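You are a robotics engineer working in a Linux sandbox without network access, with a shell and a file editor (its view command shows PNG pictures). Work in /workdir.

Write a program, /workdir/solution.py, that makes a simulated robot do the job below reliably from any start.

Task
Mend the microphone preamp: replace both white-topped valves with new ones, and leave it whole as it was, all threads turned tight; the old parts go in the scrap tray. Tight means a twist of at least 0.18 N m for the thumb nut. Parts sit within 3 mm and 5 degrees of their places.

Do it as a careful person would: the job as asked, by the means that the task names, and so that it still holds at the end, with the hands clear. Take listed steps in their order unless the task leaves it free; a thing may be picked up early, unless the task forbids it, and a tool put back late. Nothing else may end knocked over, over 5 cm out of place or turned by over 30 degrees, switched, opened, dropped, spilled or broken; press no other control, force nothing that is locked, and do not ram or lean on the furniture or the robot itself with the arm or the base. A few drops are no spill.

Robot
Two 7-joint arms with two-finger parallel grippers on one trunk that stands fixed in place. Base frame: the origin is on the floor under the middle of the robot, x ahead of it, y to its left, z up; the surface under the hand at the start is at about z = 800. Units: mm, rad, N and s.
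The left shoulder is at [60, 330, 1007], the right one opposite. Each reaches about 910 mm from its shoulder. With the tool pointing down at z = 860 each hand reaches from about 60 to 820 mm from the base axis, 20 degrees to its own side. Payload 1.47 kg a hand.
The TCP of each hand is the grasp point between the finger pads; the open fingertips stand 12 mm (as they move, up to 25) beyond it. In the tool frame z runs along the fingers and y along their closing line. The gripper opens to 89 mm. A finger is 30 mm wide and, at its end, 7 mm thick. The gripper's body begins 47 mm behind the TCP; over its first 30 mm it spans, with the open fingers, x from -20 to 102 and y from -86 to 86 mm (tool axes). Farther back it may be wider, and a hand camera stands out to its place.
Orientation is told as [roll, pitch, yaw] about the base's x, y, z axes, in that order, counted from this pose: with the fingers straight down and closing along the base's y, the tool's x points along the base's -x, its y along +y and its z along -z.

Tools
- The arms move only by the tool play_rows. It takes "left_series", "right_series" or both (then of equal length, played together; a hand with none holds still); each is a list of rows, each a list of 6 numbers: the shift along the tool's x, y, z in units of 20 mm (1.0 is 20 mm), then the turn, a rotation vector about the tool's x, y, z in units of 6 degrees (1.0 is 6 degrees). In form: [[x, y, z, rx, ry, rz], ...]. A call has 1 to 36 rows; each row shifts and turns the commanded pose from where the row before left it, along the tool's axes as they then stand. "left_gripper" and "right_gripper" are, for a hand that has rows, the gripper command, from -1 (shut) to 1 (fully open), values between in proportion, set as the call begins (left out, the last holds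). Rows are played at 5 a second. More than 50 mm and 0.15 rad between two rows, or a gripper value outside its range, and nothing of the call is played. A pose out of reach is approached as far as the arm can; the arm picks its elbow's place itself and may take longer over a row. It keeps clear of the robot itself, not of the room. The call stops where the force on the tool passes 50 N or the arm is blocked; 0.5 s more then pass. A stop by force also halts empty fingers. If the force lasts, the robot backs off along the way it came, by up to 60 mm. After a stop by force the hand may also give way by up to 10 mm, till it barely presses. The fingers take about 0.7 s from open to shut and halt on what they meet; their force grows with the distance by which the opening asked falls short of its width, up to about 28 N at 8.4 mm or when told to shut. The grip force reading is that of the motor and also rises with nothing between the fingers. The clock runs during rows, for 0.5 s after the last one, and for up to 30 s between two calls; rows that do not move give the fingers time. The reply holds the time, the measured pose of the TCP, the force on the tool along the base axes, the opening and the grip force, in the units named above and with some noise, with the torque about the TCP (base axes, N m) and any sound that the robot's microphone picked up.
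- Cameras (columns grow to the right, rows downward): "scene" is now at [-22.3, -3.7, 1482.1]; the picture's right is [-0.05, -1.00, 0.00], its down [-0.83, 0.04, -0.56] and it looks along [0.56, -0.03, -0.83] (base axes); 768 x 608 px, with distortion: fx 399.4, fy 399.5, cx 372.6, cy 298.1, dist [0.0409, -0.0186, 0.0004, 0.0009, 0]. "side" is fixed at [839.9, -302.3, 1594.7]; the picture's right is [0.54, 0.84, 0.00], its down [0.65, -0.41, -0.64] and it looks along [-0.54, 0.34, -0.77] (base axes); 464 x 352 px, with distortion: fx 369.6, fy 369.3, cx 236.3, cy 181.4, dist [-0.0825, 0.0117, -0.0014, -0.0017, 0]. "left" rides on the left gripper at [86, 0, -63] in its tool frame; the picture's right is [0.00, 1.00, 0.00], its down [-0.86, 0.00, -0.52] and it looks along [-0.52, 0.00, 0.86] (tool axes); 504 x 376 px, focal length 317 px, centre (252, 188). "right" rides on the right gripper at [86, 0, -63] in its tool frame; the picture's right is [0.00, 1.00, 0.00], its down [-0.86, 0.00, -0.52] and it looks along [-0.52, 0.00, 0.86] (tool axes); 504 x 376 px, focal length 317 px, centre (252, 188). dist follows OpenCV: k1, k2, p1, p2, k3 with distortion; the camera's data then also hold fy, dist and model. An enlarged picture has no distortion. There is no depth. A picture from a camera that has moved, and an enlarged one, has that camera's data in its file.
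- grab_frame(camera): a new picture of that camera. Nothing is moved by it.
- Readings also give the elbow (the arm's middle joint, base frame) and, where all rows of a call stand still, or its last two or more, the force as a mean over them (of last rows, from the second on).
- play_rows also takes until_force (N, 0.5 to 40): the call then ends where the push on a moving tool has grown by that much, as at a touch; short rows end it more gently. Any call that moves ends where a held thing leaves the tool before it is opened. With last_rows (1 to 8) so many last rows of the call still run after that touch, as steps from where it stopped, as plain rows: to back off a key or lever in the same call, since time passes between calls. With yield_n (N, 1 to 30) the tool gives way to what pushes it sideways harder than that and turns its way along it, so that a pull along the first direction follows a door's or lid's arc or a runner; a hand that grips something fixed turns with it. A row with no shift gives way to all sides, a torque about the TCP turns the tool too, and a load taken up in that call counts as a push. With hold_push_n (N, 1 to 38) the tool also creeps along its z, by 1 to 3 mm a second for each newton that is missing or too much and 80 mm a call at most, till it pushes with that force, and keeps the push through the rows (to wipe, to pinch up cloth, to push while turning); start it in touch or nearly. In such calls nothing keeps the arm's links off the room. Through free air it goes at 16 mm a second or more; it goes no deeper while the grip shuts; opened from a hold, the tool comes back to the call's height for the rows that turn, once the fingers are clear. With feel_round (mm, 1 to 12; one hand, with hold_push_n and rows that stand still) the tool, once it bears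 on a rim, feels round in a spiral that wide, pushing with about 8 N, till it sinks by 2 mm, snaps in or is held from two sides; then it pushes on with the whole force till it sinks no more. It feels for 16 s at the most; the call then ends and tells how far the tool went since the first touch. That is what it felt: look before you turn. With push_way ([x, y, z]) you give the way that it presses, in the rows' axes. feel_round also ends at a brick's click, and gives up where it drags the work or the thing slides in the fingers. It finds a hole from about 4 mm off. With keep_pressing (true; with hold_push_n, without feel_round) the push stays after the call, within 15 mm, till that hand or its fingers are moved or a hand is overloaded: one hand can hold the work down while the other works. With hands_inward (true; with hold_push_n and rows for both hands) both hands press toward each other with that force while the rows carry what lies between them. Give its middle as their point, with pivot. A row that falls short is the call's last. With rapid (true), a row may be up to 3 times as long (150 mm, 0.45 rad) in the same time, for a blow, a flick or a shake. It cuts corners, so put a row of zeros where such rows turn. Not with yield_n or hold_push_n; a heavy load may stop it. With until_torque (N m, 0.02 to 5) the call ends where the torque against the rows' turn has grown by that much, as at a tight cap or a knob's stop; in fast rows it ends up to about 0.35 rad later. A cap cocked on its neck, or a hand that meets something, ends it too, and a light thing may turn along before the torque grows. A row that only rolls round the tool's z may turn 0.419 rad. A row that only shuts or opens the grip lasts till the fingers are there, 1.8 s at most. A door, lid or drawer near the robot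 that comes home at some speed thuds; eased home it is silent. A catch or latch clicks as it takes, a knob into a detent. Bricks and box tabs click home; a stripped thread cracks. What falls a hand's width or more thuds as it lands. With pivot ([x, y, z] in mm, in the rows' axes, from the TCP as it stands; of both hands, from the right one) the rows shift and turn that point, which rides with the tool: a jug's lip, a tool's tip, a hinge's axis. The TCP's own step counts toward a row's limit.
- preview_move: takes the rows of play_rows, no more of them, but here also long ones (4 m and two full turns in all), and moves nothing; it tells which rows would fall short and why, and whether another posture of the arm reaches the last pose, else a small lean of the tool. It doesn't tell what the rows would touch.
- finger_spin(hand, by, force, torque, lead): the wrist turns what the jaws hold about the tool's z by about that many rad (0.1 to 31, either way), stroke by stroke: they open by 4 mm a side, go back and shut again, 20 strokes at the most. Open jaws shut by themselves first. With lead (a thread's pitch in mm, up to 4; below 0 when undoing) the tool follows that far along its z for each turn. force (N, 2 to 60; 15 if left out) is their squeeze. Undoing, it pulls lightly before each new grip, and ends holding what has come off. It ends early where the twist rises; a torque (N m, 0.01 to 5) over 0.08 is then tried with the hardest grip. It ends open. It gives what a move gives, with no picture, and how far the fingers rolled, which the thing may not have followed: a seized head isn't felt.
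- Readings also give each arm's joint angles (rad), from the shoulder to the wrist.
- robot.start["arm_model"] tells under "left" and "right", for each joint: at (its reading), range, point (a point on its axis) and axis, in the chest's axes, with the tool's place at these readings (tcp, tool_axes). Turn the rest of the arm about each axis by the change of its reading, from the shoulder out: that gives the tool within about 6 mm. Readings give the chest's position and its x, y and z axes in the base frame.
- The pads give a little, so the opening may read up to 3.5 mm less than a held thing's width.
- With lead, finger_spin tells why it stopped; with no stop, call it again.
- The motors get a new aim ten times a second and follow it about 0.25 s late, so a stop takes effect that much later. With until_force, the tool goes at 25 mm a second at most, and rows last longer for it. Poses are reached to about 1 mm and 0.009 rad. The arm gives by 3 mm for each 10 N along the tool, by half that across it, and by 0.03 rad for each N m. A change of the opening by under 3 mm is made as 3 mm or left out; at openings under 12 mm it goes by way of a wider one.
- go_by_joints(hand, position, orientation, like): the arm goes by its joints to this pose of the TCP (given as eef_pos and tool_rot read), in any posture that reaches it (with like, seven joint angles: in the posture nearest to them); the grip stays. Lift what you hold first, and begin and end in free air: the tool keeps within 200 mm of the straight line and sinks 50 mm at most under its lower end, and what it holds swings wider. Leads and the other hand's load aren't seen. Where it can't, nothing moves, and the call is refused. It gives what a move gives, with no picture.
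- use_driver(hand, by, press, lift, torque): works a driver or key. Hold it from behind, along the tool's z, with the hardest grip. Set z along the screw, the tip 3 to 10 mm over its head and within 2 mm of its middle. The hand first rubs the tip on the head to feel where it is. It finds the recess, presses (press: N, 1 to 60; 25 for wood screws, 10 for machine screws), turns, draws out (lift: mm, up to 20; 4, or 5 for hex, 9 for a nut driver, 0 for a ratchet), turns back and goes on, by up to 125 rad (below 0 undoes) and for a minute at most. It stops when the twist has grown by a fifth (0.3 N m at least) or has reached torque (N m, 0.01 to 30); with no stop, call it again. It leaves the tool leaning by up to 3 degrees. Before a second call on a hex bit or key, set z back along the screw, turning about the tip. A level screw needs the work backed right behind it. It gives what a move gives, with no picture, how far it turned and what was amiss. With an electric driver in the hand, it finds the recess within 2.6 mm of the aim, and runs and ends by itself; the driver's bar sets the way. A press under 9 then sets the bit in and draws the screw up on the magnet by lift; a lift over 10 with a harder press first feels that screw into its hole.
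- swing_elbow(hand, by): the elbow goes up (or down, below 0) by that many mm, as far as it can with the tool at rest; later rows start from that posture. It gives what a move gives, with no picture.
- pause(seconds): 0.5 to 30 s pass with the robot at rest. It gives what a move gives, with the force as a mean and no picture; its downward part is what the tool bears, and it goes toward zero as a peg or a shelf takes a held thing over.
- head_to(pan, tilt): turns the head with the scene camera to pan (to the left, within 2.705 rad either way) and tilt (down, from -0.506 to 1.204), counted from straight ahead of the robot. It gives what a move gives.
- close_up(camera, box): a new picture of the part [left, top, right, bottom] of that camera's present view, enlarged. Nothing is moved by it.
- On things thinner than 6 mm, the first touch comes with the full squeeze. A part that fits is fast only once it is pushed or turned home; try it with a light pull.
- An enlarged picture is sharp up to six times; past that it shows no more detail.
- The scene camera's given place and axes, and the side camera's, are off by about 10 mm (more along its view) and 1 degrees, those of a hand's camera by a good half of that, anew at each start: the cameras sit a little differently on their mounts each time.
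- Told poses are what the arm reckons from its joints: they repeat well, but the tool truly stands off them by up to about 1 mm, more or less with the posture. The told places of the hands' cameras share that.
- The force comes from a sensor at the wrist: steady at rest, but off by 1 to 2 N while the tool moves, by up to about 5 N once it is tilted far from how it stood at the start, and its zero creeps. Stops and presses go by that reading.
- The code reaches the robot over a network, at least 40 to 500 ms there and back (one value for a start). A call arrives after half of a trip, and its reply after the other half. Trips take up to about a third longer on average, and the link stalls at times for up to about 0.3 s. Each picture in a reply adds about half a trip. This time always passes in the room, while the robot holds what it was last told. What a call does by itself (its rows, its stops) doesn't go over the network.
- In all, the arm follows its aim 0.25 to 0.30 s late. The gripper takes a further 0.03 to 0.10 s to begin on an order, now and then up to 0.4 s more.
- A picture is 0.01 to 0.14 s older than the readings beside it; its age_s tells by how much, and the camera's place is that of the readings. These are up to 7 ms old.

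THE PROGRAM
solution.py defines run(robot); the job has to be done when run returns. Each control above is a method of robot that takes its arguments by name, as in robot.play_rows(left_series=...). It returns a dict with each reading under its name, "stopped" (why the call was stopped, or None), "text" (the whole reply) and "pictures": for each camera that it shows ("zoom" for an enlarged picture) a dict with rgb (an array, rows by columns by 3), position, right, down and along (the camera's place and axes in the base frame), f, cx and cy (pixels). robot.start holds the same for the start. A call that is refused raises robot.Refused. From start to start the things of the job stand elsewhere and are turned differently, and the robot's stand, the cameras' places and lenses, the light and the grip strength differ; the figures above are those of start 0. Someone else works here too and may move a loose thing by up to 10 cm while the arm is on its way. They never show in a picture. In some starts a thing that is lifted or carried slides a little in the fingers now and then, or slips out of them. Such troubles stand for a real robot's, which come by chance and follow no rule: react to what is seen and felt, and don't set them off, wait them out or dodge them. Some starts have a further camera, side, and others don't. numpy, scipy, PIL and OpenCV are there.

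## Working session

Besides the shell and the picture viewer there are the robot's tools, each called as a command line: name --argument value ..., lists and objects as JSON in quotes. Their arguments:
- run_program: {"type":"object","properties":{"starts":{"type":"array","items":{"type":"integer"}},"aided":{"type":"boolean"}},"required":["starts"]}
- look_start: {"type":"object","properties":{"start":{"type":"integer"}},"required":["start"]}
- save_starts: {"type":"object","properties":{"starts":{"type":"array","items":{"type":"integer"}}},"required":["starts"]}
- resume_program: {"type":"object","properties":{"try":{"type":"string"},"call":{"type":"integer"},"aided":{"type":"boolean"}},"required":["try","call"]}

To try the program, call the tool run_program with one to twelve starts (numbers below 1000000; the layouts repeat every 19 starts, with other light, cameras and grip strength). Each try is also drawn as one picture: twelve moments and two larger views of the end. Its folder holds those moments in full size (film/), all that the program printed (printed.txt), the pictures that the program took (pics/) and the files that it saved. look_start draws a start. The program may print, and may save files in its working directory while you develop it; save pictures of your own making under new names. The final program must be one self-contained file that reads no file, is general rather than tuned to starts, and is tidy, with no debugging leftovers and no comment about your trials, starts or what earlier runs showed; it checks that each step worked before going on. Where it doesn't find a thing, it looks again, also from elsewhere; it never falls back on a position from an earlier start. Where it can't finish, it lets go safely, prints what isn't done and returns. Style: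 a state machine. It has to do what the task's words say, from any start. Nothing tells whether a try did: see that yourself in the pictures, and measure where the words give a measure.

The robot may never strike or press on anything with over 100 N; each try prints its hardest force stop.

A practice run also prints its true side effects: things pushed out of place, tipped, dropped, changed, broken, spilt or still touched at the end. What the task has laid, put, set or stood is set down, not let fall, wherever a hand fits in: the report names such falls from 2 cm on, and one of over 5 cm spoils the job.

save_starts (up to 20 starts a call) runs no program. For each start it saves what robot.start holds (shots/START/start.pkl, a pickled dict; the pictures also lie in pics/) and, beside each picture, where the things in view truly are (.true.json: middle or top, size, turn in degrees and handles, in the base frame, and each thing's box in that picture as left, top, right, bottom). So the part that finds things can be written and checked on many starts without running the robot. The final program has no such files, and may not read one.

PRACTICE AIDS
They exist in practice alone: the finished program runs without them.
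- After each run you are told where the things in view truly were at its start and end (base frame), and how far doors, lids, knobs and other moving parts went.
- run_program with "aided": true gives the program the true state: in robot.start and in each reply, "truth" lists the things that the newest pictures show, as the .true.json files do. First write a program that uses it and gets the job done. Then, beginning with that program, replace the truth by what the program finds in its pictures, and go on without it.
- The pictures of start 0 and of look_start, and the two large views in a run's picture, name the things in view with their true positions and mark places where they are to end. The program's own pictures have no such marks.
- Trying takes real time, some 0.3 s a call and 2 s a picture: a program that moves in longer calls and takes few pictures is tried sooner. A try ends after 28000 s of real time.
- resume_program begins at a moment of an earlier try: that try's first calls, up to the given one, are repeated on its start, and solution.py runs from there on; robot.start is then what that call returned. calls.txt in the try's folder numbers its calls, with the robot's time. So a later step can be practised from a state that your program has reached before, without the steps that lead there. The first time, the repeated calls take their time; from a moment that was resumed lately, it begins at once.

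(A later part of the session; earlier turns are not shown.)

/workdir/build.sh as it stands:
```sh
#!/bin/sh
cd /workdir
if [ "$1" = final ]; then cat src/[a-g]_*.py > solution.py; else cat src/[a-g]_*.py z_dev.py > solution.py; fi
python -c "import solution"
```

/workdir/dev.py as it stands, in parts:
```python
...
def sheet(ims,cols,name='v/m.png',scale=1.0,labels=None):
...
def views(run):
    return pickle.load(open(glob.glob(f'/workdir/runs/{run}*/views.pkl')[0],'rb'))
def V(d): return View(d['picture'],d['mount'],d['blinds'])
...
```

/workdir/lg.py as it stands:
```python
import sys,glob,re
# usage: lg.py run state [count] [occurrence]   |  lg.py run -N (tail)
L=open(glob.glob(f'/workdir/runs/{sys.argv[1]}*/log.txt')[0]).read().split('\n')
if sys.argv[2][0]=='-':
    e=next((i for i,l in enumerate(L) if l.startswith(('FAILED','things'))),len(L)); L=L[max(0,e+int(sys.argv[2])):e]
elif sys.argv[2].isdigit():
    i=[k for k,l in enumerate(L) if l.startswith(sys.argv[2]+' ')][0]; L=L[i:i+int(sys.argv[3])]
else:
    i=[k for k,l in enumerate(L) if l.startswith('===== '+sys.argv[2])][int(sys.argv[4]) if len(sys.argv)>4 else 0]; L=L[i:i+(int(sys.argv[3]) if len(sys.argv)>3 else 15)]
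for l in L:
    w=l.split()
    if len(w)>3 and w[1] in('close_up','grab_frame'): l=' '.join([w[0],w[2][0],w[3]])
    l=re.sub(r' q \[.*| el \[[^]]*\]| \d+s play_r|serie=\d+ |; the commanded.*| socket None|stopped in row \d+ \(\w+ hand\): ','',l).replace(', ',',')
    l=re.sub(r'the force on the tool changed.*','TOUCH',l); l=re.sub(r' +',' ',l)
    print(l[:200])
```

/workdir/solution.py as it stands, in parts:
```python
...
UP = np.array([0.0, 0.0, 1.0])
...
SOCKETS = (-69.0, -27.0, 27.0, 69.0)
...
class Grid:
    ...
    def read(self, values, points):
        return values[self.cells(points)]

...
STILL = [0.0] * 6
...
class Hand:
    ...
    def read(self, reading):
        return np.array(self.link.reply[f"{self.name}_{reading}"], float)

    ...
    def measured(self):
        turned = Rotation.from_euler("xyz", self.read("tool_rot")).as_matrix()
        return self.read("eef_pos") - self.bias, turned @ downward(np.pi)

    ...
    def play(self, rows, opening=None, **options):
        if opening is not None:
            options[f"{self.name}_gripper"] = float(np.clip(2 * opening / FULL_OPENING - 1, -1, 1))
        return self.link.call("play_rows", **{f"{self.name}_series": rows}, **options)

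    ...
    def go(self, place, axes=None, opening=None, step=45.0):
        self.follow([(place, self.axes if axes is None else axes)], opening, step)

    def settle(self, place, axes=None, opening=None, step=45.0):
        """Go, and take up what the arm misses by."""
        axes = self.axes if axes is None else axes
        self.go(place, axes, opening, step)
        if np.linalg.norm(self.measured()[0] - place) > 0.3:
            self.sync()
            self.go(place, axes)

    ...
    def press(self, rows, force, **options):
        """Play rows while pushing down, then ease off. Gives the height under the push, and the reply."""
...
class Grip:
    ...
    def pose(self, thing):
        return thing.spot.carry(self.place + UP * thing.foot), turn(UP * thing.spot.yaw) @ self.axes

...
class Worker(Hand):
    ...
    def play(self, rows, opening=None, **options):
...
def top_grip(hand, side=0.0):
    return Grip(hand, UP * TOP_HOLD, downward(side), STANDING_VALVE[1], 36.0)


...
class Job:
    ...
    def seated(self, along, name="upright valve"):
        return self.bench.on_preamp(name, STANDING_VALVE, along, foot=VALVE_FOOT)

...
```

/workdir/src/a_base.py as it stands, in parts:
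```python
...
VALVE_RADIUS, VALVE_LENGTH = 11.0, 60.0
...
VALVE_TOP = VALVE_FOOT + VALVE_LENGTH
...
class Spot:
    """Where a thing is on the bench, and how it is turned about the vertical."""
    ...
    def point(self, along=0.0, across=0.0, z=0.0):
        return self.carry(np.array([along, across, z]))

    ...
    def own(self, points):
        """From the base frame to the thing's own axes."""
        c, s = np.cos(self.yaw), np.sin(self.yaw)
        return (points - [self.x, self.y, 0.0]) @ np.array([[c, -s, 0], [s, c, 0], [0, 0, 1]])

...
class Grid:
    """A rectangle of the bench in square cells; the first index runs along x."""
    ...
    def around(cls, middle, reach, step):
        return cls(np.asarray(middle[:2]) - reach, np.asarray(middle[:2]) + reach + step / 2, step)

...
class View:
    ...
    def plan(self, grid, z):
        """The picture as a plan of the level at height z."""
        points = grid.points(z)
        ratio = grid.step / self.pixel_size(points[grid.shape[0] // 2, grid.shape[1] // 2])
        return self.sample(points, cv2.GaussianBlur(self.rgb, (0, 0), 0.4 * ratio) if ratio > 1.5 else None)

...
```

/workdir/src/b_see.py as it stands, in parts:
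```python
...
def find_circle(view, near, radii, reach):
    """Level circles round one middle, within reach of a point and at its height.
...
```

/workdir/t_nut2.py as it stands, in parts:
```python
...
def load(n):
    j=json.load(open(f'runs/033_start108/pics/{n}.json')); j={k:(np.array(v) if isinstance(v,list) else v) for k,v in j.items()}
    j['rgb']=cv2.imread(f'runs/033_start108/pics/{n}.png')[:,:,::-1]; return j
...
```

```bash
cd /workdir && for o in 0 1; do python lg.py 028_start91 insert 40 $o | cut -c1-170 | sed -n '1,/=====.*inspect/p'; done; grep -n "grab_frame\|close_up" runs/028_start91/log.txt | tail -22 | grep -o "^[0-9]*:[0-9]* \|silver[^ ]*" | tr '\n' ' ' | sed 's/ \([0-9]*:[0-9]*\) /\n\1 /g'
```

```text
===== insert call 196 sese
197 l gripp=1.0 [472.0,190.9,1015.6] w 88.8 F [0.2,0.4,0.6] 
198 l gripp=1.0 [399.6,275.4,1048.4] w 88.8 F [0.3,0.2,0.2] 
199 l gripp=1.0 [327.7,359.5,1082.4] w 88.8 F [0.3,0.2,0.8] 
200 l gripp=1.0 [291.4,401.3,1098.1] w 88.8 F [0.0,0.1,0.3] 
201 703s go_by_ l [291.3,401.0,1097.9] w 88.8 F [-0.2,0.2,0.1] 
202 r [477.1,36.8,956.8] w 21.6 F [0.3,0.3,-0.1] 
203 r [417.3,22.2,954.7] w 21.6 F [0.0,0.5,0.0] 
204 r [384.1,13.9,953.2] w 21.6 F [0.0,0.5,-0.1] 
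205 r #29
206 r [381.8,-35.9,939.5] w 21.6 F [0.0,0.4,0.0] 
207 r [381.8,-40.4,926.2] w 21.6 F [-0.1,0.5,0.0] 
208 r [382.9,-39.2,926.5] w 21.6 F [0.1,0.5,0.0] 
209 r force=2.5 [382.9,-39.0,916.7] w 21.6 F [0.4,0.8,0.3] TOUCH
210 r force=2.5 [383.1,-39.1,916.7] w 21.6 F [0.4,1.3,0.4] TOUCH
211 r [382.6,-39.4,918.9] w 21.6 F [0.1,0.4,-0.3] 
212 r [381.9,-36.1,919.1] w 21.6 F [0.0,0.4,-0.2] 
213 r [382.8,-34.7,919.1] w 21.6 F [0.1,0.4,-0.3] 
214 r force=2.5 [383.1,-34.6,916.2] w 21.6 F [0.0,0.4,0.7] TOUCH
215 r force=2.5 [382.6,-35.4,915.9] w 21.6 F [-0.1,0.5,0.8] TOUCH
216 r n=18 way=[-0.003999989333341866,-0.001999982666698933,0.9999900000273332] n=1 [383.4,-36.1,909.4] w 21.6 F [-0.3,0.9,18.2] heard: snap 
217 r n=2 way=[-0.003999989333341866,-0.001999982666698933,0.9999900000273332] n=1 [383.2,-36.4,909.4] w 21.6 F [2.1,-0.3,2.4] 
218 r gripp=-0.19 [383.2,-36.4,908.5] w 36.0 F [0.0,0.4,0.0] 
219 r [382.1,-36.9,953.2] w 36.0 F [-0.2,0.3,-0.3] 
===== fetch_valve call 219 snse
220 r gripp=1.0 [293.0,-199.2,1044.7] w 88.8 F [0.0,0.8,-0.2] 
221 r gripp=1.0 [239.9,-297.0,1099.1] w 88.8 F [-0.3,0.5,-0.3] 
222 742s go_by_ r [239.9,-296.9,1099.1] w 88.8 F [0.1,0.4,-0.1] 
223 l gripp=1.0 [366.6,308.6,1066.6] w 88.8 F [0.2,-0.3,0.1] 
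224 l gripp=1.0 [492.1,156.2,1014.2] w 88.8 F [0.2,-0.4,0.3] 
225 l gripp=1.0 [542.9,95.0,992.4] w 88.8 F [-0.2,0.0,0.2] 
226 l #30
227 l gripp=-0.24 [556.2,77.6,963.4] w 33.6 F [0.4,0.5,0.7] 
228 l gripp=-0.24 [574.7,51.5,922.1] w 33.6 F [0.1,0.2,0.3] 
229 l gripp=-0.24 [585.3,36.7,857.1] w 33.6 F [0.1,-0.5,0.0] 
230 l [585.0,36.5,857.9] w 33.6 F [0.3,0.0,-0.2] 
231 l [583.7,35.6,856.8] w 33.6 F [0.2,-0.5,0.0] 
232 l force=4.0 [581.7,48.9,835.1] w 33.6 F [0.5,-0.4,0.1] 
233 l gripp=-1.0 [581.7,49.1,835.0] w 20.8 F [0.4,0.0,0.4] 
234 l [581.9,48.6,860.1] w 20.8 F [0.5,-0.3,-0.1] 
===== insert call 271 snse
272 l gripp=1.0 [471.5,191.7,1016.9] w 88.8 F [0.7,0.2,0.2] 
273 l gripp=1.0 [398.3,275.4,1050.0] w 88.8 F [0.4,0.2,0.3] 
274 l gripp=1.0 [325.8,358.3,1083.0] w 88.8 F [0.1,-0.1,0.4] 
275 l gripp=1.0 [289.3,400.0,1098.7] w 88.8 F [0.2,0.0,0.4] 
276 842s go_by_ l [289.7,400.3,1098.7] w 88.8 F [-0.2,0.3,0.1] 
277 r [507.5,35.7,956.5] w 20.8 F [0.1,-0.1,-0.3] 
278 r [490.2,20.7,955.2] w 20.8 F [-0.1,0.0,-0.3] 
279 r [480.4,11.6,953.3] w 20.8 F [0.0,0.4,0.0] 
280 r #32
281 r [478.7,-38.4,939.1] w 20.8 F [-0.4,0.5,-0.5] 
282 r [478.4,-42.6,926.4] w 20.8 F [-0.2,0.5,-0.3] 
283 r force=2.5 [478.4,-42.1,916.6] w 20.8 F [-0.1,0.3,0.3] TOUCH
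284 r force=2.5 [478.5,-42.1,916.6] w 20.8 F [-0.2,0.3,0.3] TOUCH
285 r [478.2,-43.0,918.6] w 20.8 F [-0.3,0.4,-0.2] 
286 r [478.6,-38.9,918.8] w 20.8 F [-0.3,0.2,-0.2] 
287 r [478.3,-38.1,919.5] w 20.8 F [-0.3,0.0,0.0] 
288 r force=2.5 [479.0,-37.8,916.0] w 20.8 F [0.0,0.4,0.6] TOUCH
289 r force=2.5 [479.1,-38.7,915.9] w 20.8 F [-0.3,0.8,0.5] TOUCH
290 r n=4 way=[4.966336769481015e-19,0.003999989333341866,0.9999920000106663] [478.8,-38.6,915.3] w 20.8 F [-1.5,0.3,4.0] 
291 r n=2 way=[4.966336769481015e-19,0.003999989333341866,0.9999920000106663] n=1 [478.8,-38.6,915.5] w 20.8 F [-1.0,0.4,2.5] 
292 r n=18 way=[4.966336769481015e-19,0.003999989333341866,0.9999920000106663] n=1 [478.0,-38.8,909.6] w 20.8 F [-2.9,0.1,18.5] heard: snap 
293 r n=2 way=[4.966336769481015e-19,0.003999989333341866,0.9999920000106663] n=1 [477.5,-38.9,909.6] w 20.8 F [2.4,0.5,1.8] 
294 r gripp=-0.19 [476.3,-38.9,908.7] w 35.6 F [-0.2,0.5,-0.2] 
295 r [475.8,-39.4,953.7] w 35.6 F [-0.3,0.4,-0.3] 
===== inspect call 295 snsn
798:706  silverval[383,-36,884]y-176.0t0 silverval[437,-38,884]y178.0t0 silverval[480,-39,884]y133.0t3 silverval[341,-35,884]y178.0t0
801:709  silverval[383,-36,884]y-176.0t0 silverval[437,-38,884]y178.0t0 silverval[480,-39,884]y133.0t3 silverval[341,-35,884]y178.0t0
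804:712  silverval[383,-36,884]y-176.0t0 silverval[437,-38,884]y178.0t0 silverval[480,-39,884]y133.0t3 silverval[341,-35,884]y178.0t0
807:715  silverval[383,-36,884]y-176.0t0 silverval[437,-38,884]y178.0t0 silverval[480,-39,884]y133.0t3 silverval[341,-35,884]y178.0t0
809:717  silverval[383,-36,884]y-176.0t0 silverval[437,-38,884]y178.0t0 silverval[480,-39,884]y133.0t3 silverval[341,-35,884]y178.0t0
815:721  silverval[383,-36,884]y-176.0t0 silverval[437,-38,884]y178.0t0 silverval[480,-39,884]y133.0t3 silverval[341,-35,884]y178.0t0
816:722  silverval[383,-36,884]y-176.0t0 silverval[437,-38,884]y178.0t0 silverval[480,-39,884]y133.0t3 silverval[341,-35,884]y178.0t0
817:723  silverval[383,-36,884]y-176.0t0 silverval[437,-38,884]y178.0t0 silverval[480,-39,884]y133.0t3 silverval[341,-35,884]y178.0t0
826:728  silverval[383,-36,884]y-176.0t0 silverval[437,-38,884]y178.0t0 silverval[480,-39,884]y133.0t3 silverval[341,-35,884]y178.0t0
830:731  silverval[383,-36,884]y-176.0t0 silverval[437,-38,884]y178.0t0 silverval[480,-39,884]y133.0t3 silverval[341,-35,884]y178.0t0
833:734  silverval[383,-36,884]y-176.0t0 silverval[437,-38,884]y178.0t0 silverval[480,-39,884]y133.0t3 silverval[341,-35,884]y178.0t0
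836:737  silverval[383,-36,884]y-176.0t0 silverval[437,-38,884]y178.0t0 silverval[480,-39,884]y133.0t3 silverval[341,-35,884]y178.0t0
839:740  silverval[383,-36,884]y-176.0t0 silverval[437,-38,884]y178.0t0 silverval[480,-39,884]y133.0t3 silverval[341,-35,884]y178.0t0
842:743  silverval[383,-36,884]y-176.0t0 silverval[437,-38,884]y178.0t0 silverval[480,-39,884]y133.0t3 silverval[341,-35,884]y178.0t0
846:747  silverval[383,-36,884]y-176.0t0 silverval[437,-38,884]y178.0t0 silverval[480,-39,884]y133.0t3 silverval[341,-35,884]y178.0t0
849:750  silverval[383,-36,884]y-176.0t0 silverval[437,-38,884]y178.0t0 silverval[480,-39,884]y133.0t3 silverval[341,-35,884]y178.0t0
852:753  silverval[383,-36,884]y-176.0t0 silverval[437,-38,884]y178.0t0 silverval[480,-39,884]y133.0t3 silverval[341,-35,884]y178.0t0
855:756  silverval[383,-36,884]y-176.0t0 silverval[437,-38,884]y178.0t0 silverval[480,-39,884]y133.0t3 silverval[341,-35,884]y178.0t0
857:758  silverval[383,-36,884]y-176.0t0 silverval[437,-38,884]y178.0t0 silverval[480,-39,884]y133.0t3 silverval[341,-35,884]y178.0t0
863:762  silverval[383,-36,884]y-176.0t0 silverval[437,-38,884]y178.0t0 silverval[480,-39,884]y133.0t3 silverval[341,-35,884]y178.0t0
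864:763  silverval[383,-36,884]y-176.0t0 silverval[437,-38,884]y178.0t0 silverval[480,-39,884]y133.0t3 silverval[341,-35,884]y178.0t0
865:764  silverval[383,-36,884]y-176.0t0 silverval[437,-38,884]y178.0t0 silverval[480,-39,884]y133.0t3 silverval[341,-35,884]y178.0t0 
```

```bash
cd /workdir && ./build.sh && echo "028_start91 295" > resume.txt && cat >> solution.py <<'EOF'

def EXPERIMENT(job):
    hand = job.right
    def truth(tag):
        rep = job.link.robot.grab_frame(camera='right')
        print(tag, [(t['centre'], t['tilt']) for t in rep['truth'] if 'silver' in t['name'] and abs(t['centre'][0]-480)<10], hand.measured()[0], hand.read('force'))
    along = min(SOCKETS, key=lambda a: abs(job.seated(a).spot.x - 480))
    home, axes = top_grip(hand).pose(job.seated(along))
    print(home)
    truth('start')
    hand.settle(home + UP * 30, axes, 36.0)
    hand.settle(home, axes, step=10.0)
    hand.play([STILL] * 4, 0.0)
    truth('gripped')
    hand.press([STILL] * 10, 30)
    truth('pressed')
    hand.play([STILL] * 3, 36.0)
    truth('open')
    hand.settle(home, axes, step=10.0)
    hand.play([STILL] * 4, 0.0)
    hand.go(home + np.array([-3., 0, 0]), step=1.0)
    truth('moved')
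    hand.play([STILL] * 3, 36.0)
    truth('open')
    hand.go(home + UP * 30, axes, step=10.0)
    truth('end')
EOF
grep -n "^29[3-6] " runs/028_start91/calls.txt | cut -c1-200
```

```text
293:293 874.2 s play_rows
294:294 875.6 s play_rows
295:295 877.1 s play_rows
296:296 879.6 s play_rows
```

resume_program --try "028_start91" --call 295 --aided true

```text
start 91: the program ran to its end; ended at 898 s after 21 calls; force stops 0; side effects: none; picture: runs/040_start91/film.png
truly, at the start (base frame, mm): microphone preamp middle [409.0, -62.0, 869.0], turned 178.0 degrees; valve guard middle [410.0, -37.0, 889.0], turned 178.0 degrees; silver-topped valve middle [571.0, -72.0, 811.0], turned 37.0 degrees; silver-topped valve middle [437.0, -38.0, 884.0], turned 178.0 degrees; silver-topped valve middle [580.0, 75.0, 811.0], turned -5.0 degrees; silver-topped valve middle [341.0, -35.0, 884.0], turned 178.0 degrees; thumb nut middle [410.0, -37.0, 934.0], turned 178.0 degrees; white-topped valve middle [383.0, -36.0, 884.0], turned 178.0 degrees; scrap tray top [355.0, 70.0, 803.0], turned 180.0 degrees; soldering iron middle [352.0, -302.0, 841.0], turned -90.0 degrees; circuit board middle [510.0, -220.0, 850.0], turned 180.0 degrees; soldering iron cord middle [297.0, -270.0, 809.0]; soldering iron rest middle [350.0, -300.0, 825.0], turned -90.0 degrees; circuit board holder middle [510.0, -220.0, 823.0], turned 180.0 degrees; tip temperature knob middle [352.0, -451.0, 846.0], turned to 0.0 degrees (shut 0.0, open 270.0); solder wire reel middle [540.0, -318.0, 831.0], turned -90.0 degrees
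truly, at the end (base frame, mm): microphone preamp middle [409.0, -61.0, 869.0], turned 178.0 degrees; valve guard middle [720.0, 88.0, 837.0], turned 180.0 degrees; silver-topped valve middle [383.0, -36.0, 884.0], turned -176.0 degrees; silver-topped valve middle [437.0, -38.0, 884.0], turned 178.0 degrees; silver-topped valve middle [479.0, -39.0, 884.0], turned 133.0 degrees; thumb nut middle [584.0, 0.0, 807.0], turned 1.0 degrees; white-topped valve middle [329.0, 68.0, 814.0], turned 135.0 degrees; white-topped valve middle [378.0, 67.0, 814.0], turned -1.0 degrees; scrap tray top [355.0, 70.0, 803.0], turned -180.0 degrees; valve holder middle [518.0, 98.0, 808.0], turned -178.0 degrees; scrap tray middle [355.0, 70.0, 815.0], turned -180.0 degrees; circuit board middle [510.0, -220.0, 850.0], turned 180.0 degrees; circuit board holder middle [510.0, -220.0, 823.0], turned 180.0 degrees; soldering iron middle [352.0, -302.0, 841.0], turned -90.0 degrees; lead tester test button middle [710.0, -190.0, 856.0], slid to -0.0 (shut 0.0, open 3.0); lead tester middle [710.0, -195.0, 826.0], turned 180.0 degrees
truly, parts that move: tip temperature knob turns from 0 (shut) to 270 (open) degrees: 0 at the start, 0 to 0 on the way, 0 at the end; lead tester test button slides from 0 (shut) to 3 (open) mm: -0 at the start, -0 to -0 on the way, -0 at the end; soldering station power switch turns from 0 (shut) to 48 (open) degrees: -0 at the start, -0 to -0 on the way, -0 at the end
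[479.2 -38.1 908. ]
start [([480.0, -39.0, 884.0], 3)] [476.4 -38.7 953.7] [-0.3  0.4 -0.3]
gripped [([480.0, -39.0, 884.0], 2)] [479.8 -38.3 907.6] [ 2.1 -1.2 -0.1]
pressed [([480.0, -39.0, 884.0], 2)] [479.2 -38.1 907.3] [2.3 0.2 1.4]
open [([480.0, -39.0, 884.0], 2)] [478.1 -38.  906.2] [-0.3  0.4 -0.1]
moved [([479.0, -39.0, 884.0], 1)] [479.  -38.4 908.2] [ 5.7 -0.4 -0.2]
open [([479.0, -39.0, 884.0], 1)] [479.  -38.3 908.2] [-0.2  0.6 -0.2]
end [([479.0, -39.0, 884.0], 1)] [479.4 -38.  937.6] [-0.5  0.5 -0.2]
```

```bash
cd /workdir && cat src/b_see.py
```

```text
# ---------------------------------------------------------------- seeing

GUARD_SHOWS, VALVE_SHOWS = 0.8, 0.52


def ramp(values, low, high):
    return np.clip((values - low) / (high - low), 0, 1).astype(np.float32)


def brightness(rgb):
    return rgb.mean(axis=-1) + 4


def yellowness(rgb):
    """Near 1 on brass and wood; near 0 on grey, red and orange."""
    red, green, blue = np.moveaxis(rgb + 6, -1, 0)
    return ramp((green - blue) / green, 0.15, 0.35) * ramp(green / red, 0.52, 0.62) * ramp(red / green, 0.98, 1.08)


def brassiness(rgb):
    """Yellow, or the white and lemon of brass that glares."""
    red, green, _ = np.moveaxis(rgb, -1, 0)
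    return np.maximum(yellowness(rgb), ramp(np.minimum(red, green), 195, 220))


def redness(rgb):
    red, green, blue = np.moveaxis(rgb + 6, -1, 0)
    return ramp(red / np.maximum(green, blue), 1.4, 2.0) * ramp(blue / green, 0.55, 0.7)


def woodiness(rgb):
    """The holder's wood and its white label, in a picture scaled so that the bench is 100."""
    red, green, blue = np.moveaxis(rgb + 4, -1, 0)
    wood = ramp((red - blue) / red, 0.22, 0.36) * ramp(green / red, 0.55, 0.65) * ramp(red, 70, 100)
    label = ramp(np.minimum(red, blue), 125, 145)
    return cv2.morphologyEx(np.maximum(wood, label), cv2.MORPH_CLOSE, np.ones((3, 3)))


def darkness(rgb):
    """The guard's dark grey, in a picture scaled so that the bench is 100."""
    return ramp(-rgb.max(axis=-1), -68, -52)


def mean_in(image, kernel):
    return cv2.filter2D(image.astype(np.float32), -1, (kernel / kernel.sum()).astype(np.float32),
                        borderType=cv2.BORDER_REPLICATE)


def peak(image):
    return np.unravel_index(np.argmax(image), image.shape)


def descend(cost, start, step):
    simplex = start + np.vstack([np.zeros(len(start)), np.eye(len(start)) * step])
    return minimize(cost, start, method="Nelder-Mead", options=dict(initial_simplex=simplex, xatol=0.05, fatol=5e-4))


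def outline(view, body, spot, count=120):
    """Points on the edge of a convex body as the view shows it, and the ways out from them.

    The points are in the body's axes, the ways out are level and in the base frame."""
    flat = view.onto(spot.carry(body), body[:, 2].max())
    hull = cv2.convexHull(flat[:, :2].astype(np.float32), returnPoints=False).ravel()
    following = np.roll(hull, -1)
    sides = flat[following] - flat[hull]
    lengths = np.linalg.norm(sides, axis=1)
    ends = np.cumsum(lengths)
    run = (np.arange(count) + 0.5) * ends[-1] / count
    side = np.searchsorted(ends, run)
    share = (1 - (ends[side] - run) / lengths[side])[:, None]
    points = body[hull[side]] * (1 - share) + body[following[side]] * share
    return points, np.cross(sides[side], UP) / lengths[side, None]


def fit_outline(view, image, body, spot, widths=(5.0, 2.5, 1.0)):
    """Shift and turn a convex body till its outline lies where the image falls off. Gives its spot and that fall."""
    size = np.linalg.norm(body[:, :2], axis=1).max()
    pixel = view.pixel_size(spot.point(z=body[:, 2].max()))
    for width in np.maximum(widths, 1.2 * pixel):
        smooth = cv2.GaussianBlur(image, (0, 0), width / pixel)
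        points, outward = outline(view, body, spot)

        def moved(change, start=spot):
            return Spot(start.x + change[0], start.y + change[1], start.yaw + change[2] / size)

        def rise(change):
            edge = moved(change).carry(points)
            both = view.project(np.stack([edge + outward * width, edge - outward * width]))
            outer, inner = ndimage.map_coordinates(smooth, [both[..., 1], both[..., 0]], order=1, mode="nearest")
            return float((outer - inner).mean())

        best = descend(rise, np.zeros(3), width)
        spot = moved(best.x)
    return spot, -best.fun


def find_circle(view, near, radii, reach):
    """Level circles round one middle, within reach of a point and at its height.

    Gives their spot, and how well the picture's edges follow them (1 is all the way round)."""
    step = max(max(radii) / 40, 0.5 * view.pixel_size(near))
    grid = Grid.around(near, reach + max(radii) + 2, step)
    light = cv2.GaussianBlur(np.log(brightness(view.plan(grid, near[2]))), (0, 0), 1.8)
    slope = np.stack(np.gradient(light), axis=-1) @ [1, 1j]
    grain = slope ** 2 / (abs(slope) ** 2 + (3 * np.median(abs(slope))) ** 2 + 1e-9)
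    offsets = grid.offsets(max(radii) + 2) @ [1, 1j, 0]
    weight = sum(np.exp(-((abs(offsets) - radius) / (2 * step)) ** 2) / np.sqrt(radius) for radius in radii)
    kernel = weight / weight.sum() * np.exp(2j * np.angle(offsets))
    score = sum(cv2.filter2D(np.float32(part(grain)), -1, np.float32(part(kernel))) for part in (np.real, np.imag))
    score *= np.linalg.norm(grid.points(near[2]) - near, axis=-1) < reach
    labels, _ = ndimage.label(score >= 0.85 * score.max())
    crown = (score - 0.85 * score.max() + 1e-6) * (labels == labels[peak(score)])
    return Spot(*grid.place(ndimage.center_of_mass(crown))), float(score.max())


def spot_nut(view, grid, foot, allowed=True):
    """The most nut-like patch on the grid: brass, as wide as the nut, with nothing yellow round it."""
    z = foot + NUT_HEIGHT
    rgb = view.plan(grid, z)
    brass = brassiness(rgb) * view.covers(grid.points(z))
    score = mean_in(brass, grid.disc(12, 5)) - 2 * mean_in(yellowness(rgb), grid.disc(24, 19))
    light = brightness(rgb)
    if foot > TABLE:
        score *= ramp(mean_in(light, grid.disc(12, 5)) / mean_in(light, grid.disc(23, 17)), 1.0, 1.5)
    else:
        score -= mean_in(brass, grid.disc(24, 19))
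    index = peak(score * allowed)
    return Spot(*grid.place(index)) if (score * allowed)[index] > 0.4 else None


def find_nut(view, near, reach, foot):
    """The nut's axis, if the nut stands at that height within reach of a place."""
    spot = spot_nut(view, Grid.around(near, reach, 1.0), foot)
    if spot is None:
        return None
    spot, roundness = find_circle(view, spot.point(z=foot + NUT_HEIGHT), NUT_CIRCLES, 7)
    return spot if roundness > 0.35 else None


def find_hub(view, nut_top):
    """The spot of the nut's hub, if the nut lies upside down and so shows it."""
    spot, _ = find_circle(view, nut_top, (HUB_RADIUS, NUT_CIRCLES[1]), 5)
    return spot if find_circle(view, spot.point(z=nut_top[2]), (HUB_RADIUS,), 1.5)[1] > 0.2 else None


def edge_strength(view, log_rgb, spot, size, z):
    """How clearly the long edges of a level rectangle show."""
    along = np.linspace(-0.48, 0.48, 48) * size[0]
    strength = 0.0
    for side in (-0.5, 0.5):
        lines = [np.stack([along, np.full(48, side * size[1] + off), np.full(48, z)], axis=1) for off in (-1.2, 1.2)]
        first, second = view.sample(spot.carry(np.array(lines)), log_rgb)
        strength += np.tanh(np.linalg.norm((first - second).reshape(6, 8, 3).mean(axis=1), axis=1) / 0.4).mean()
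    return strength


def find_guard_turn(view, hole, z=GUARD_TOP, span=np.pi / 2):
    """The spot of the guard's hole, turned within a span till it fits the guard's edges; and how clear these are."""
    blur = max(0.7, 0.6 / view.pixel_size(hole.point(z=z)))
    log_rgb = cv2.GaussianBlur(np.log(view.rgb + 8), (0, 0), blur)
    spots = [hole.turned_to(hole.yaw + change) for change in np.arange(-span, span, 0.2 * DEG)]
    strength = ndimage.gaussian_filter1d([edge_strength(view, log_rgb, spot, GUARD_SIZE, z) for spot in spots], 2)
    return spots[np.argmax(strength)], float(strength.max())


def read_socket(view, socket):
    """Whether a socket is empty, or holds an old valve (white top) or a sound one; the view is from above."""
    if find_circle(view, socket.point(z=SOCKET_TOP), SOCKET_CIRCLES, 6)[1] > 0.66:
        return "empty"
    chassis = np.array([[(along, across, CHASSIS_TOP) for along in range(-12, 13, 2)] for across in (-24, 24)])
    dome = np.array([circle(radius, VALVE_TOP - drop) for radius, drop in ((3, 5), (5, 6), (7, 7), (8.5, 9))])
    ground, top = (brightness(view.sample(socket.carry(points))) for points in (chassis, dome))
    return "old" if np.percentile(top, 25) > 1.2 * np.median(ground) else "sound"


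def read_tray(view, tray):
    """Points 2 mm apart on what lies in the red tray, and how many valves would cover as much."""
    points = tray.carry(Grid(8 - TRAY_SIZE / 2, TRAY_SIZE / 2 - 7, 2.0).points(TRAY_FLOOR + 10))
    grid = Grid.around(tray.xy, TRAY_SIZE[0], 2.0)
    covered = grid.read(view.shows(grid, TRAY_FLOOR + 10), points) & (redness(view.sample(points)) < 0.3)
    return points[large_patches(covered, 25)], int(np.ceil((4 * covered.sum() - 300) / 880))


def bare_bench(view, grid, open_cells):
    """Those of the open cells in which the view shows the bench's even grey."""
    log_rgb = cv2.GaussianBlur(np.log(view.plan(grid, TABLE) + 6), (0, 0), 1.6 / grid.step)
    light = log_rgb.mean(axis=-1)
    tint = log_rgb - light[..., None]
    slope = np.linalg.norm(np.gradient(log_rgb, grid.step, axis=(0, 1)), axis=(0, 3)) / np.sqrt(3)
    even = open_cells & (slope < 0.018) & (np.linalg.norm(tint, axis=-1) < 0.25)
    if even.sum() < 50:
        return even
    typical = even & (light >= np.median(light[even]))
    change = light - np.median(light[typical])
    return (even & (np.linalg.norm(tint - np.median(tint[typical], axis=0), axis=-1) < 0.09)
            & (change > -0.7) & (change < 0.3))


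def large_patches(mask, cells):
    labels, _ = ndimage.label(mask)
    return mask & (np.bincount(labels.ravel()) >= cells)[labels]


def find_box(looks, grid, sizes, allowed=True):
    """The size and the spot of a box that stands on the bench in one of these sizes, or None.

    A look is a view and an image of the box's colour in it."""
    best = (0.9, None)
    for (view, image), size in itertools.product(looks, sizes):
        z = TABLE + size[2]
        signed = (2 * view.sample(grid.points(z), image) - 1) * view.shows(grid, z)
        for yaw in np.arange(0, np.pi, 6 * DEG):
            beyond = grid.beyond(size, yaw, 14)
            score = (mean_in(signed, beyond < -1) - mean_in(signed, (beyond > 2) & (beyond < 14))) * allowed
            if score.max() > best[0]:
                best = (score.max(), (view, image, Spot(*grid.place(peak(score)), yaw)))
    if best[1] is None:
        return None
    view, image, near = best[1]
    fits = [(size, *fit_outline(view, image, corners(size) + UP * TABLE, near)) for size in sizes]
    size, spot, _ = max(fits, key=lambda fit: fit[2])
    return (size, spot.turned_to(wrap(spot.yaw, np.pi))) if spot.gap(near) < 30 else None


def spot_valves(view, grid, bare, allowed):
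    """Spots at which something as large as a lying valve breaks the bare bench."""
    light = np.log(brightness(view.plan(grid, TABLE + VALVE_RADIUS)))
    weight = cv2.GaussianBlur(bare.astype(np.float32), (0, 0), 12 / grid.step)
    bench = cv2.GaussianBlur(light * bare, (0, 0), 12 / grid.step) / (weight + 1e-6)
    other = ramp(cv2.dilate(abs(light - bench), np.ones((2, 2))), 0.1, 0.45) * (allowed & ~bare & (weight > 0.02))
    scores = []
    yaws = np.arange(0, np.pi, 10 * DEG)
    for yaw in yaws:
        beyond = grid.beyond(LYING_VALVE - [4, 0, 0], yaw, 11)
        rim = (beyond > 3) & (beyond < 11)
        scores.append((mean_in(other, beyond < -3) - 1.3 * mean_in(other, rim)) * ramp(mean_in(bare, rim), 0.1, 0.3))
    score, found = np.max(scores, axis=0), []
    while score.max() > 0.45:
        index = peak(score)
        found.append(Spot(*grid.place(index), yaws[np.argmax([each[index] for each in scores])]))
        along, across = np.moveaxis(abs(found[-1].own(grid.points(0))[..., :2]), -1, 0)
        score[(along < 45) & (across < 20)] = 0
    return found


def valve_marks():
    """What a valve shows, as pairs of points of which the second is the lighter one.

    A point is (from the pins' ends, sideways, toward the viewer). Gives the pairs, and for each the weight of its
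    contrast, the weight of a contrast either way, and whether it tells that the top is dark."""
    heights = np.linspace(42.5, 57.5, 12)
    radii = np.interp(heights, [42, 48, 52, 55, 56, 60], [11, 11, 9.2, 5.5, 2.6, 0])
    slopes = np.arctan(-np.gradient(radii, heights))
    dome = [[(height + gap * np.sin(slope), side * (radius + gap * np.cos(slope)), 0) for gap in (-1.2, 1.2)]
            for height, radius, slope in zip(heights, radii, slopes) for side in (-1, 1)]
    collar = [[(height, side * across, 5.5) for height in (44.5, 36)] for side in (-1, 1) for across in (8, 9, 10)]
    micas = [[(height + step, 9.6 * np.sin(arc), 9.6 * np.cos(arc)) for step in (off, 0)]
             for height in (15.0, 39.3) for arc in np.linspace(-1.1, 1.1, 9) for off in (-1.6, 1.6)]
    anode, glass = ([[(height, side * (radius + gap), 0) for gap in (-1.2, 1.2)]
                     for height in np.linspace(18, 36, 8) for side in (-1, 1)] for radius in (6.0, VALVE_RADIUS))
    plain = [[(height, side * (across + gap), 0) for gap in (-0.8, 0.8)] for side in (-1, 1)
             for height, across in ((0, 8), (0, 10), (2, 9), (3, 10.5), (4.5, 9), (-3.6, 2), (-3.6, 4), (-6, 1))]
    ends = [[(54.3 - height, side * across, 0), (height, side * across, 0)] for side in (-1, 1)
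            for height, across in ((-3, 1), (-3, 2), (-1, 4), (-1, 5.5), (8, 9), (11, 9.5))]
    parts = [(dome, 0.28, 0, 1), (collar, 0.12, 0, 1), (ends, 0.1, 0, 1), (micas, 0.35, 0, 0), (anode, 0.15, 0, 0),
             (glass, 0.1, 0, 0), (plain, 0, -0.15, 0)]
    return (np.concatenate([part[0] for part in parts]),
            *np.array([(signed / len(pairs), either / len(pairs), top) for pairs, signed, either, top in parts
                       for _ in pairs]).T)


VALVE_PAIRS, VALVE_SIGNED, VALVE_EITHER, VALVE_DARK = valve_marks()


def valve_match(view, log_light, middles, ways, white=False):
    """How well valves with these middles, and these ways from pins to top, match the picture (1 is very well)."""
    sideways = np.cross(ways, view.origin - middles)
    sideways /= np.linalg.norm(sideways, axis=-1, keepdims=True)
    axes = np.stack([ways, sideways, np.cross(sideways, ways)], axis=1)
    points = middles[:, None] + (VALVE_PAIRS.reshape(-1, 3) - [VALVE_LENGTH / 2, 0, 0]) @ axes
    pixels = view.project(points)
    light = ndimage.map_coordinates(log_light, [pixels[..., 1], pixels[..., 0]], order=1, mode="nearest")
    contrast = np.tanh((light[:, 1::2] - light[:, ::2]) / 0.3)
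    return contrast @ (VALVE_SIGNED * (1 - 2 * white * VALVE_DARK)) + abs(contrast) @ VALVE_EITHER


def valve_light(view, point, blur):
    return cv2.GaussianBlur(np.log(brightness(view.rgb) + 6), (0, 0), max(0.5, blur / view.pixel_size(point)))


def find_valve(view, near, reach=6.0, sweep=12 * DEG, white=False):
    """A lying valve close to a spot, either way round. Gives its spot (yaw: from pins to top) and its match."""
    z = TABLE + VALVE_RADIUS

    def match(log_light, poses):
        poses = np.atleast_2d(poses)
        yaws = near.yaw + poses[:, 2] / 25
        return valve_match(view, log_light, near.carry(np.c_[poses[:, :2], np.full(len(poses), z)]),
                           np.stack([np.cos(yaws), np.sin(yaws), 0 * yaws], axis=1), white)

    rough, sharp = (valve_light(view, near.point(z=z), blur) for blur in (0.7, 0.4))
    results = []
    for flip in (0, np.pi):
        poses = np.array(list(itertools.product(np.arange(-reach - 3, reach + 3.1, 1.0),
                                                np.arange(-reach, reach + 0.1, 1.5),
                                                25 * (flip + np.arange(-sweep, sweep + 0.01, 4 * DEG)))))
        rough_match = np.concatenate([match(rough, some) for some in np.array_split(poses, 20)])
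        results += [descend(lambda pose: -match(sharp, pose)[0], start, 0.7)
                    for start in poses[np.argsort(-rough_match)[:3]]]
    best = min(results, key=lambda result: result.fun)
    return Spot(*near.point(*best.x[:2])[:2], wrap(near.yaw + best.x[2] / 25)), -best.fun
```

```bash
cd /workdir && cat dev.py; cat src/d_bench.py | sed -n 1,110p
```

```text
import pickle,glob,os
for f in sorted(glob.glob("/workdir/src/[a-g]_*.py")): exec(compile(open(f).read(),f,"exec"))
np.set_printoptions(precision=2,suppress=True,linewidth=170)
def sheet(ims,cols,name='v/m.png',scale=1.0,labels=None):
    out=[]
    for k,i in enumerate(ims):
        i=np.asarray(i)
        if i.ndim==2: i=np.dstack([i*255.0]*3)
        i=np.clip(i,0,255).astype(np.uint8)
        if scale!=1: i=cv2.resize(i,None,fx=scale,fy=scale,interpolation=cv2.INTER_AREA)
        i=np.ascontiguousarray(i)
        if labels: cv2.putText(i,str(labels[k]),(3,14),0,0.45,(255,255,0),1)
        out.append(i)
    H=max(i.shape[0] for i in out);W=max(i.shape[1] for i in out)
    rows=-(-len(out)//cols); S=np.zeros((rows*H,cols*W,3),np.uint8)
    for k,i in enumerate(out): S[k//cols*H:k//cols*H+i.shape[0],k%cols*W:k%cols*W+i.shape[1]]=i
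    cv2.imwrite('/workdir/'+name,S[:,:,::-1])
def surveys():
    for f in sorted(glob.glob('/workdir/runs/*/survey.pkl')):
        if '/010_' in f: continue
        yield f.split('/')[-2],pickle.load(open(f,'rb'))
def views(run):
    return pickle.load(open(glob.glob(f'/workdir/runs/{run}*/views.pkl')[0],'rb'))
def V(d): return View(d['picture'],d['mount'],d['blinds'])
def show(items,cols=4,scale=0.6):
    ims=[];lab=[]
    for run,ks in items:
        vs=views(run)
        for k in ks:
            ims.append(cv2.resize(vs[k]['picture']['rgb'],(504,376))); lab.append(f"{run[-7:]} #{k} {vs[k]['state']}")
    sheet(ims,cols,labels=lab,scale=scale)
def rebuild(run):
    vs=views(run); S=[d for d in vs if d['state']=='survey']
    class R: start=pickle.load(open('/workdir/shots/19/start.pkl','rb'))
    j=Job(R()); b=j.bench; b.stud=Spot(*S[0]['stud']); c=b.read([V(d) for d in S if d['target'] is None][:5])
    for d in S:
        if d['target'] is not None:
            sp=min(c,key=lambda s:np.linalg.norm(s.xy-d['target'][:2])); sp,q=find_valve(V(d),sp,8,20*DEG)
            if q>0.45 and len(b.all('valve'))<2: b.things.append(Thing('valve',LYING_VALVE,sp))
    b.sort_out_clutter(); return j
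def job_at(run,call):
    import zlib,io
    class R:
        start=pickle.load(open('/workdir/shots/19/start.pkl','rb')); Refused=RuntimeError
    class U(pickle.Unpickler):
        def persistent_load(self,i): return R if i=='robot' else globals()[i]
        def find_class(self,m,n): return globals()[n] if n in globals() and m not in('numpy','collections') and not m.startswith('numpy') else super().find_class(m,n)
    name,data=pickle.load(open(glob.glob(f'/workdir/runs/{run}*/states.pkl')[0],'rb'))[call]
    j=U(io.BytesIO(zlib.decompress(data))).load()
    if not hasattr(j.bench,'guard_fell'): j.bench.guard_fell=j.guard_rolled=False
    return j


# ---------------------------------------------------------------- the bench

@dataclass(eq=False)
class Thing:
    """A box that stands for a thing, or for a part of one."""
    name: str
    size: np.ndarray
    spot: Spot
    foot: float = TABLE

    @property
    def top(self):
        return self.spot.point(z=self.foot + self.size[2])

    def raised(self, by):
        return replace(self, foot=self.foot + by)

    def shifted(self, by):
        return replace(self, spot=Spot(*(self.spot.xy + by[:2]), self.spot.yaw))

    def corners(self, margin=0.0):
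        return self.spot.carry(corners(self.size + [2 * margin, 2 * margin, 0]) + UP * self.foot)

    def points(self):
        return self.spot.carry(lattice(self.size) + UP * self.foot)

    def distance(self, points):
        beyond = abs(self.spot.own(points) - UP * (self.foot + self.size[2] / 2)) - self.size / 2
        outside = np.linalg.norm(np.maximum(beyond, 0), axis=-1)
        if self.name != "tray":
            return outside
        from_wall = -beyond[..., :2].max(axis=-1) - 3
        return np.where(from_wall > 0, np.hypot(from_wall, outside), outside)

    def level_distance(self, points):
        return np.linalg.norm(np.maximum(abs(self.spot.own(points)) - self.size / 2, 0)[..., :2], axis=-1)


def lying_valve(view, near, name):
    """The new or stray valve that lies close to a spot, and how well it matches the picture."""
    spot, match = find_valve(view, near, 8.0, 20 * DEG, white=name == "stray valve")
    return Thing(name, LYING_VALVE, spot), match


class Bench:
    """What is known of the preamp, of the loose things on and round it, and of the room between them."""

    def __init__(self):
        self.stud = Spot(450.0, 0.0)
        self.sockets = dict.fromkeys(SOCKETS, "unseen")
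        self.things = []
        self.scrap = NO_POINTS
        self.front = np.inf
        self.bare = self.free = self.guard_fell = False
        self.grid = self.top = self.clutter = self.from_clutter = None

    def all(self, name):
        return [thing for thing in self.things if thing.name == name]

    def one(self, name):
        if not self.all(name):
            raise Missing(name, "is not in sight")
        return self.all(name)[0]

    def forget(self, *names):
        self.things = [thing for thing in self.things if thing.name not in names]

    @contextmanager
    def supposing(self, thing, moved):
        """The bench as it would be with a thing moved."""
        things, self.things = self.things, [other for other in self.things if other is not thing] + [moved]
        try:
            yield
        finally:
            self.things = things

    def on_preamp(self, name, size, along=0.0, across=0.0, foot=CHASSIS_TOP):
        return Thing(name, np.array(size, float), Spot(*self.stud.point(along, across)[:2], self.stud.yaw), foot)

    def preamp(self):
        parts = [self.on_preamp("chassis", (232, 132, 52), across=-30, foot=TABLE),
                 *(self.on_preamp("knob", (24, 12, 38), along, 41, TABLE) for along in (-86, 86)),
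                 self.on_preamp("transformers", (210, 55, 62), across=-65),
                 self.on_preamp("stud", (5, 5, STUD_TOP - CHASSIS_TOP))]
        return parts + [self.on_preamp("seated valve", STANDING_VALVE, along, foot=VALVE_FOOT)
                        for along, content in self.sockets.items() if content != "empty"]

    def clearance(self, points, but=None):
        """How far the points are from all things but one; what is low down is left to the touch."""
        gap = min(thing.distance(points).min() for thing in self.preamp() + self.things if thing is not but)
        if self.grid is None:
            return gap
        high = points[points[:, 2] > TABLE + 25]
        above = np.maximum(high[:, 2] - CLUTTER_TOP, 0)
        return min(gap, np.hypot(self.grid.read(self.from_clutter, high), above).min(initial=gap))

    def room_for(self, size, keep_free):
        """For each cell, how ill it suits a thing of that size: it is bare, and best away from all else."""
        grid, points = self.grid, self.grid.points(TABLE)
        free = self.free & (self.from_clutter > 20) & (grid.x > self.front)
        for thing in self.preamp() + self.things:
            free &= thing.level_distance(points) > 3
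        wanted = np.zeros(grid.shape, bool)
        wanted[grid.cells(keep_free[keep_free[:, 2] < TABLE + size[2] + 20])] = True
        cost = sum(weight * np.maximum(reach - grid.distance_from(cells), 0) ** 2
                   for cells, reach, weight in ((~free, 20, 0.3), (~self.top, 70, 0.04), (wanted, 40, 0.15)))
        return np.where(grid.distance_from(~free) > 3, cost, np.inf).astype(np.float32)
```

```bash
cd /workdir && cat > t_tilt.py <<'EOF'
from dev import *
ims=[];lab=[];R=[]
for f in sorted(glob.glob('runs/0[23][0-9]_*/views.pkl')):
    if int(f[5:8]) not in (22,28,34,39): continue
    vs=pickle.load(open(f,'rb'))
    ins=[d for d in vs if d['state']=='inspect' and d.get('truth')]
    if not ins: continue
    d=ins[-1]; v=V(d); stud=Spot(*d['stud'])
    for a in SOCKETS:
        p=stud.point(a)
        T=[t for t in d['truth'] if 'silver' in t['name'] and abs(t['centre'][2]-884)<8 and np.linalg.norm(t['centre'][:2]-p[:2])<8]
        if not T: continue
        s,q=find_circle(v,stud.point(a,0,VALVE_TOP-12),(VALVE_RADIUS,),6)
        off=stud.own(s.point())[:2]-[a,0]
        R.append((T[0]['tilt'],a,*off,q))
        if T[0]['tilt']>0 or np.linalg.norm(off)>1.5:
            print(f[5:18],a,T[0]['tilt'],off,round(q,2))
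            g=Grid.around(p,22,0.25); ims.append(v.plan(g,VALVE_TOP-12)); lab.append(f"{T[0]['tilt']} {off}")
R=np.array(R)
for a in SOCKETS:
    m=(R[:,0]==0)&(R[:,1]==a); print(a,R[m,2:].mean(0),R[m,2:].std(0))
sheet(ims[:18],6,labels=lab)
EOF
python t_tilt.py
```

```text
022_start53/v -27.0 2 [-1.17  0.48] 0.51
022_start53/v 27.0 0 [-4.49 -0.07] 0.46
022_start57/v -27.0 1 [-0.01 -0.49] 0.48
022_start58/v -27.0 0 [4.42 0.28] 0.41
022_start59/v 27.0 0 [-4.51  0.6 ] 0.46
022_start60/v -27.0 1 [ 0.14 -0.76] 0.38
022_start60/v 27.0 0 [-3.64 -0.11] 0.46
028_start81/v -27.0 1 [ 2.48 -0.15] 0.35
028_start81/v 69.0 1 [-0.55 -0.69] 0.22
028_start91/v 27.0 0 [-0.94  1.23] 0.51
028_start91/v 69.0 3 [1.72 0.97] 0.32
028_start94/v -69.0 0 [1.63 0.8 ] 0.03
028_start94/v -27.0 1 [-1.95  1.6 ] 0.03
028_start94/v 27.0 0 [-3.13  4.51] 0.04
028_start94/v 69.0 0 [-5.77  0.82] 0.03
028_start97/v -27.0 1 [-5.61 -1.93] 0.04
028_start97/v 69.0 0 [-1.8  -2.04] 0.04
039_start112/ -27.0 0 [-2.7  -1.69] 0.05
039_start112/ 69.0 0 [3.23 1.53] 0.02
039_start113/ -69.0 0 [3.62 4.61] 0.03
039_start113/ -27.0 1 [ 3.09 -3.31] 0.04
039_start113/ 27.0 0 [1.46 5.57] 0.04
039_start113/ 69.0 0 [ 4.24 -3.51] 0.03
039_start114/ -27.0 0 [ 4.46 -1.77] 0.02
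039_start114/ 69.0 0 [-3.53 -4.57] 0.03
039_start116/ -27.0 0 [-2.14 -0.62] 0.04
039_start116/ 69.0 0 [1.74 5.18] 0.04
039_start117/ -27.0 0 [ 4.98 -3.15] 0.04
039_start117/ 27.0 0 [-4.06 -1.59] 0.05
039_start117/ 69.0 0 [-2.24 -1.54] 0.03
039_start119/ -69.0 0 [-3.53  4.64] 0.04
039_start119/ -27.0 0 [0.72 3.18] 0.04
039_start119/ 69.0 0 [ 3.47 -3.38] 0.04
039_start121/ -69.0 0 [-1.51 -5.8 ] 0.04
039_start121/ -27.0 0 [-3.79 -3.9 ] 0.04
039_start121/ 69.0 0 [-2.85 -0.37] 0.03
-69.0 [-0.21  0.22  0.29] [1.17 1.75 0.12]
-27.0 [ 0.08 -0.26  0.36] [2.05 1.37 0.2 ]
27.0 [-0.9   0.47  0.41] [1.62 1.49 0.14]
69.0 [-0.36 -0.13  0.23] [1.98 1.76 0.14]
```

View /workdir/v/m.png

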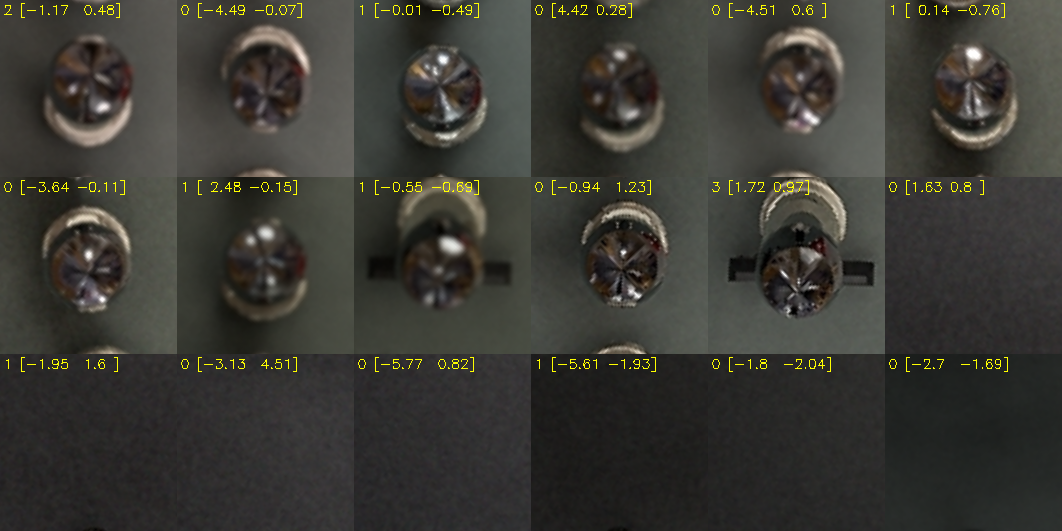

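```bash
cd /workdir && grep -c . runs/033_start105/calls.txt; grep -v play_rows runs/033_start105/calls.txt | tr '\n' ';' | cut -c1-2500; echo; grep -c . runs/033_start108/calls.txt
```

```text
407
1 0.2 s grab_frame;7 12.2 s go_by_joints;11 19.1 s close_up;14 24.0 s close_up;16 26.3 s close_up;19 31.3 s close_up;22 36.2 s close_up;24 38.5 s close_up;27 43.5 s close_up;30 50.8 s go_by_joints;33 55.2 s close_up;37 61.8 s close_up;39 64.2 s close_up;42 69.1 s close_up;45 74.1 s close_up;47 76.7 s close_up;51 83.5 s close_up;52 84.0 s close_up;55 88.6 s grab_frame;58 93.0 s grab_frame;61 97.7 s grab_frame;64 101.5 s grab_frame;67 105.3 s grab_frame;71 122.1 s close_up;74 126.5 s close_up;77 131.3 s close_up;82 204.6 s finger_spin;83 280.3 s finger_spin;84 346.7 s finger_spin;98 381.3 s go_by_joints;101 387.7 s swing_elbow;103 391.4 s swing_elbow;105 394.8 s swing_elbow;112 409.2 s swing_elbow;124 431.6 s swing_elbow;126 434.7 s go_by_joints;130 441.2 s close_up;142 465.6 s grab_frame;148 477.7 s swing_elbow;159 499.4 s grab_frame;171 524.6 s grab_frame;187 559.2 s swing_elbow;188 559.4 s grab_frame;191 563.5 s close_up;212 605.7 s swing_elbow;223 631.4 s go_by_joints;227 638.9 s swing_elbow;229 641.0 s close_up;248 682.1 s close_up;259 704.9 s swing_elbow;270 726.8 s go_by_joints;274 733.6 s close_up;305 802.4 s go_by_joints;310 810.5 s close_up;328 848.7 s swing_elbow;331 853.5 s go_by_joints;335 859.9 s close_up;339 867.1 s go_by_joints;343 874.0 s close_up;344 874.5 s close_up;370 929.4 s go_by_joints;374 935.8 s close_up;377 940.8 s close_up;399 1045.2 s finger_spin;400 1106.6 s finger_spin;401 1139.4 s finger_spin;407 1152.5 s go_by_joints;

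774
```

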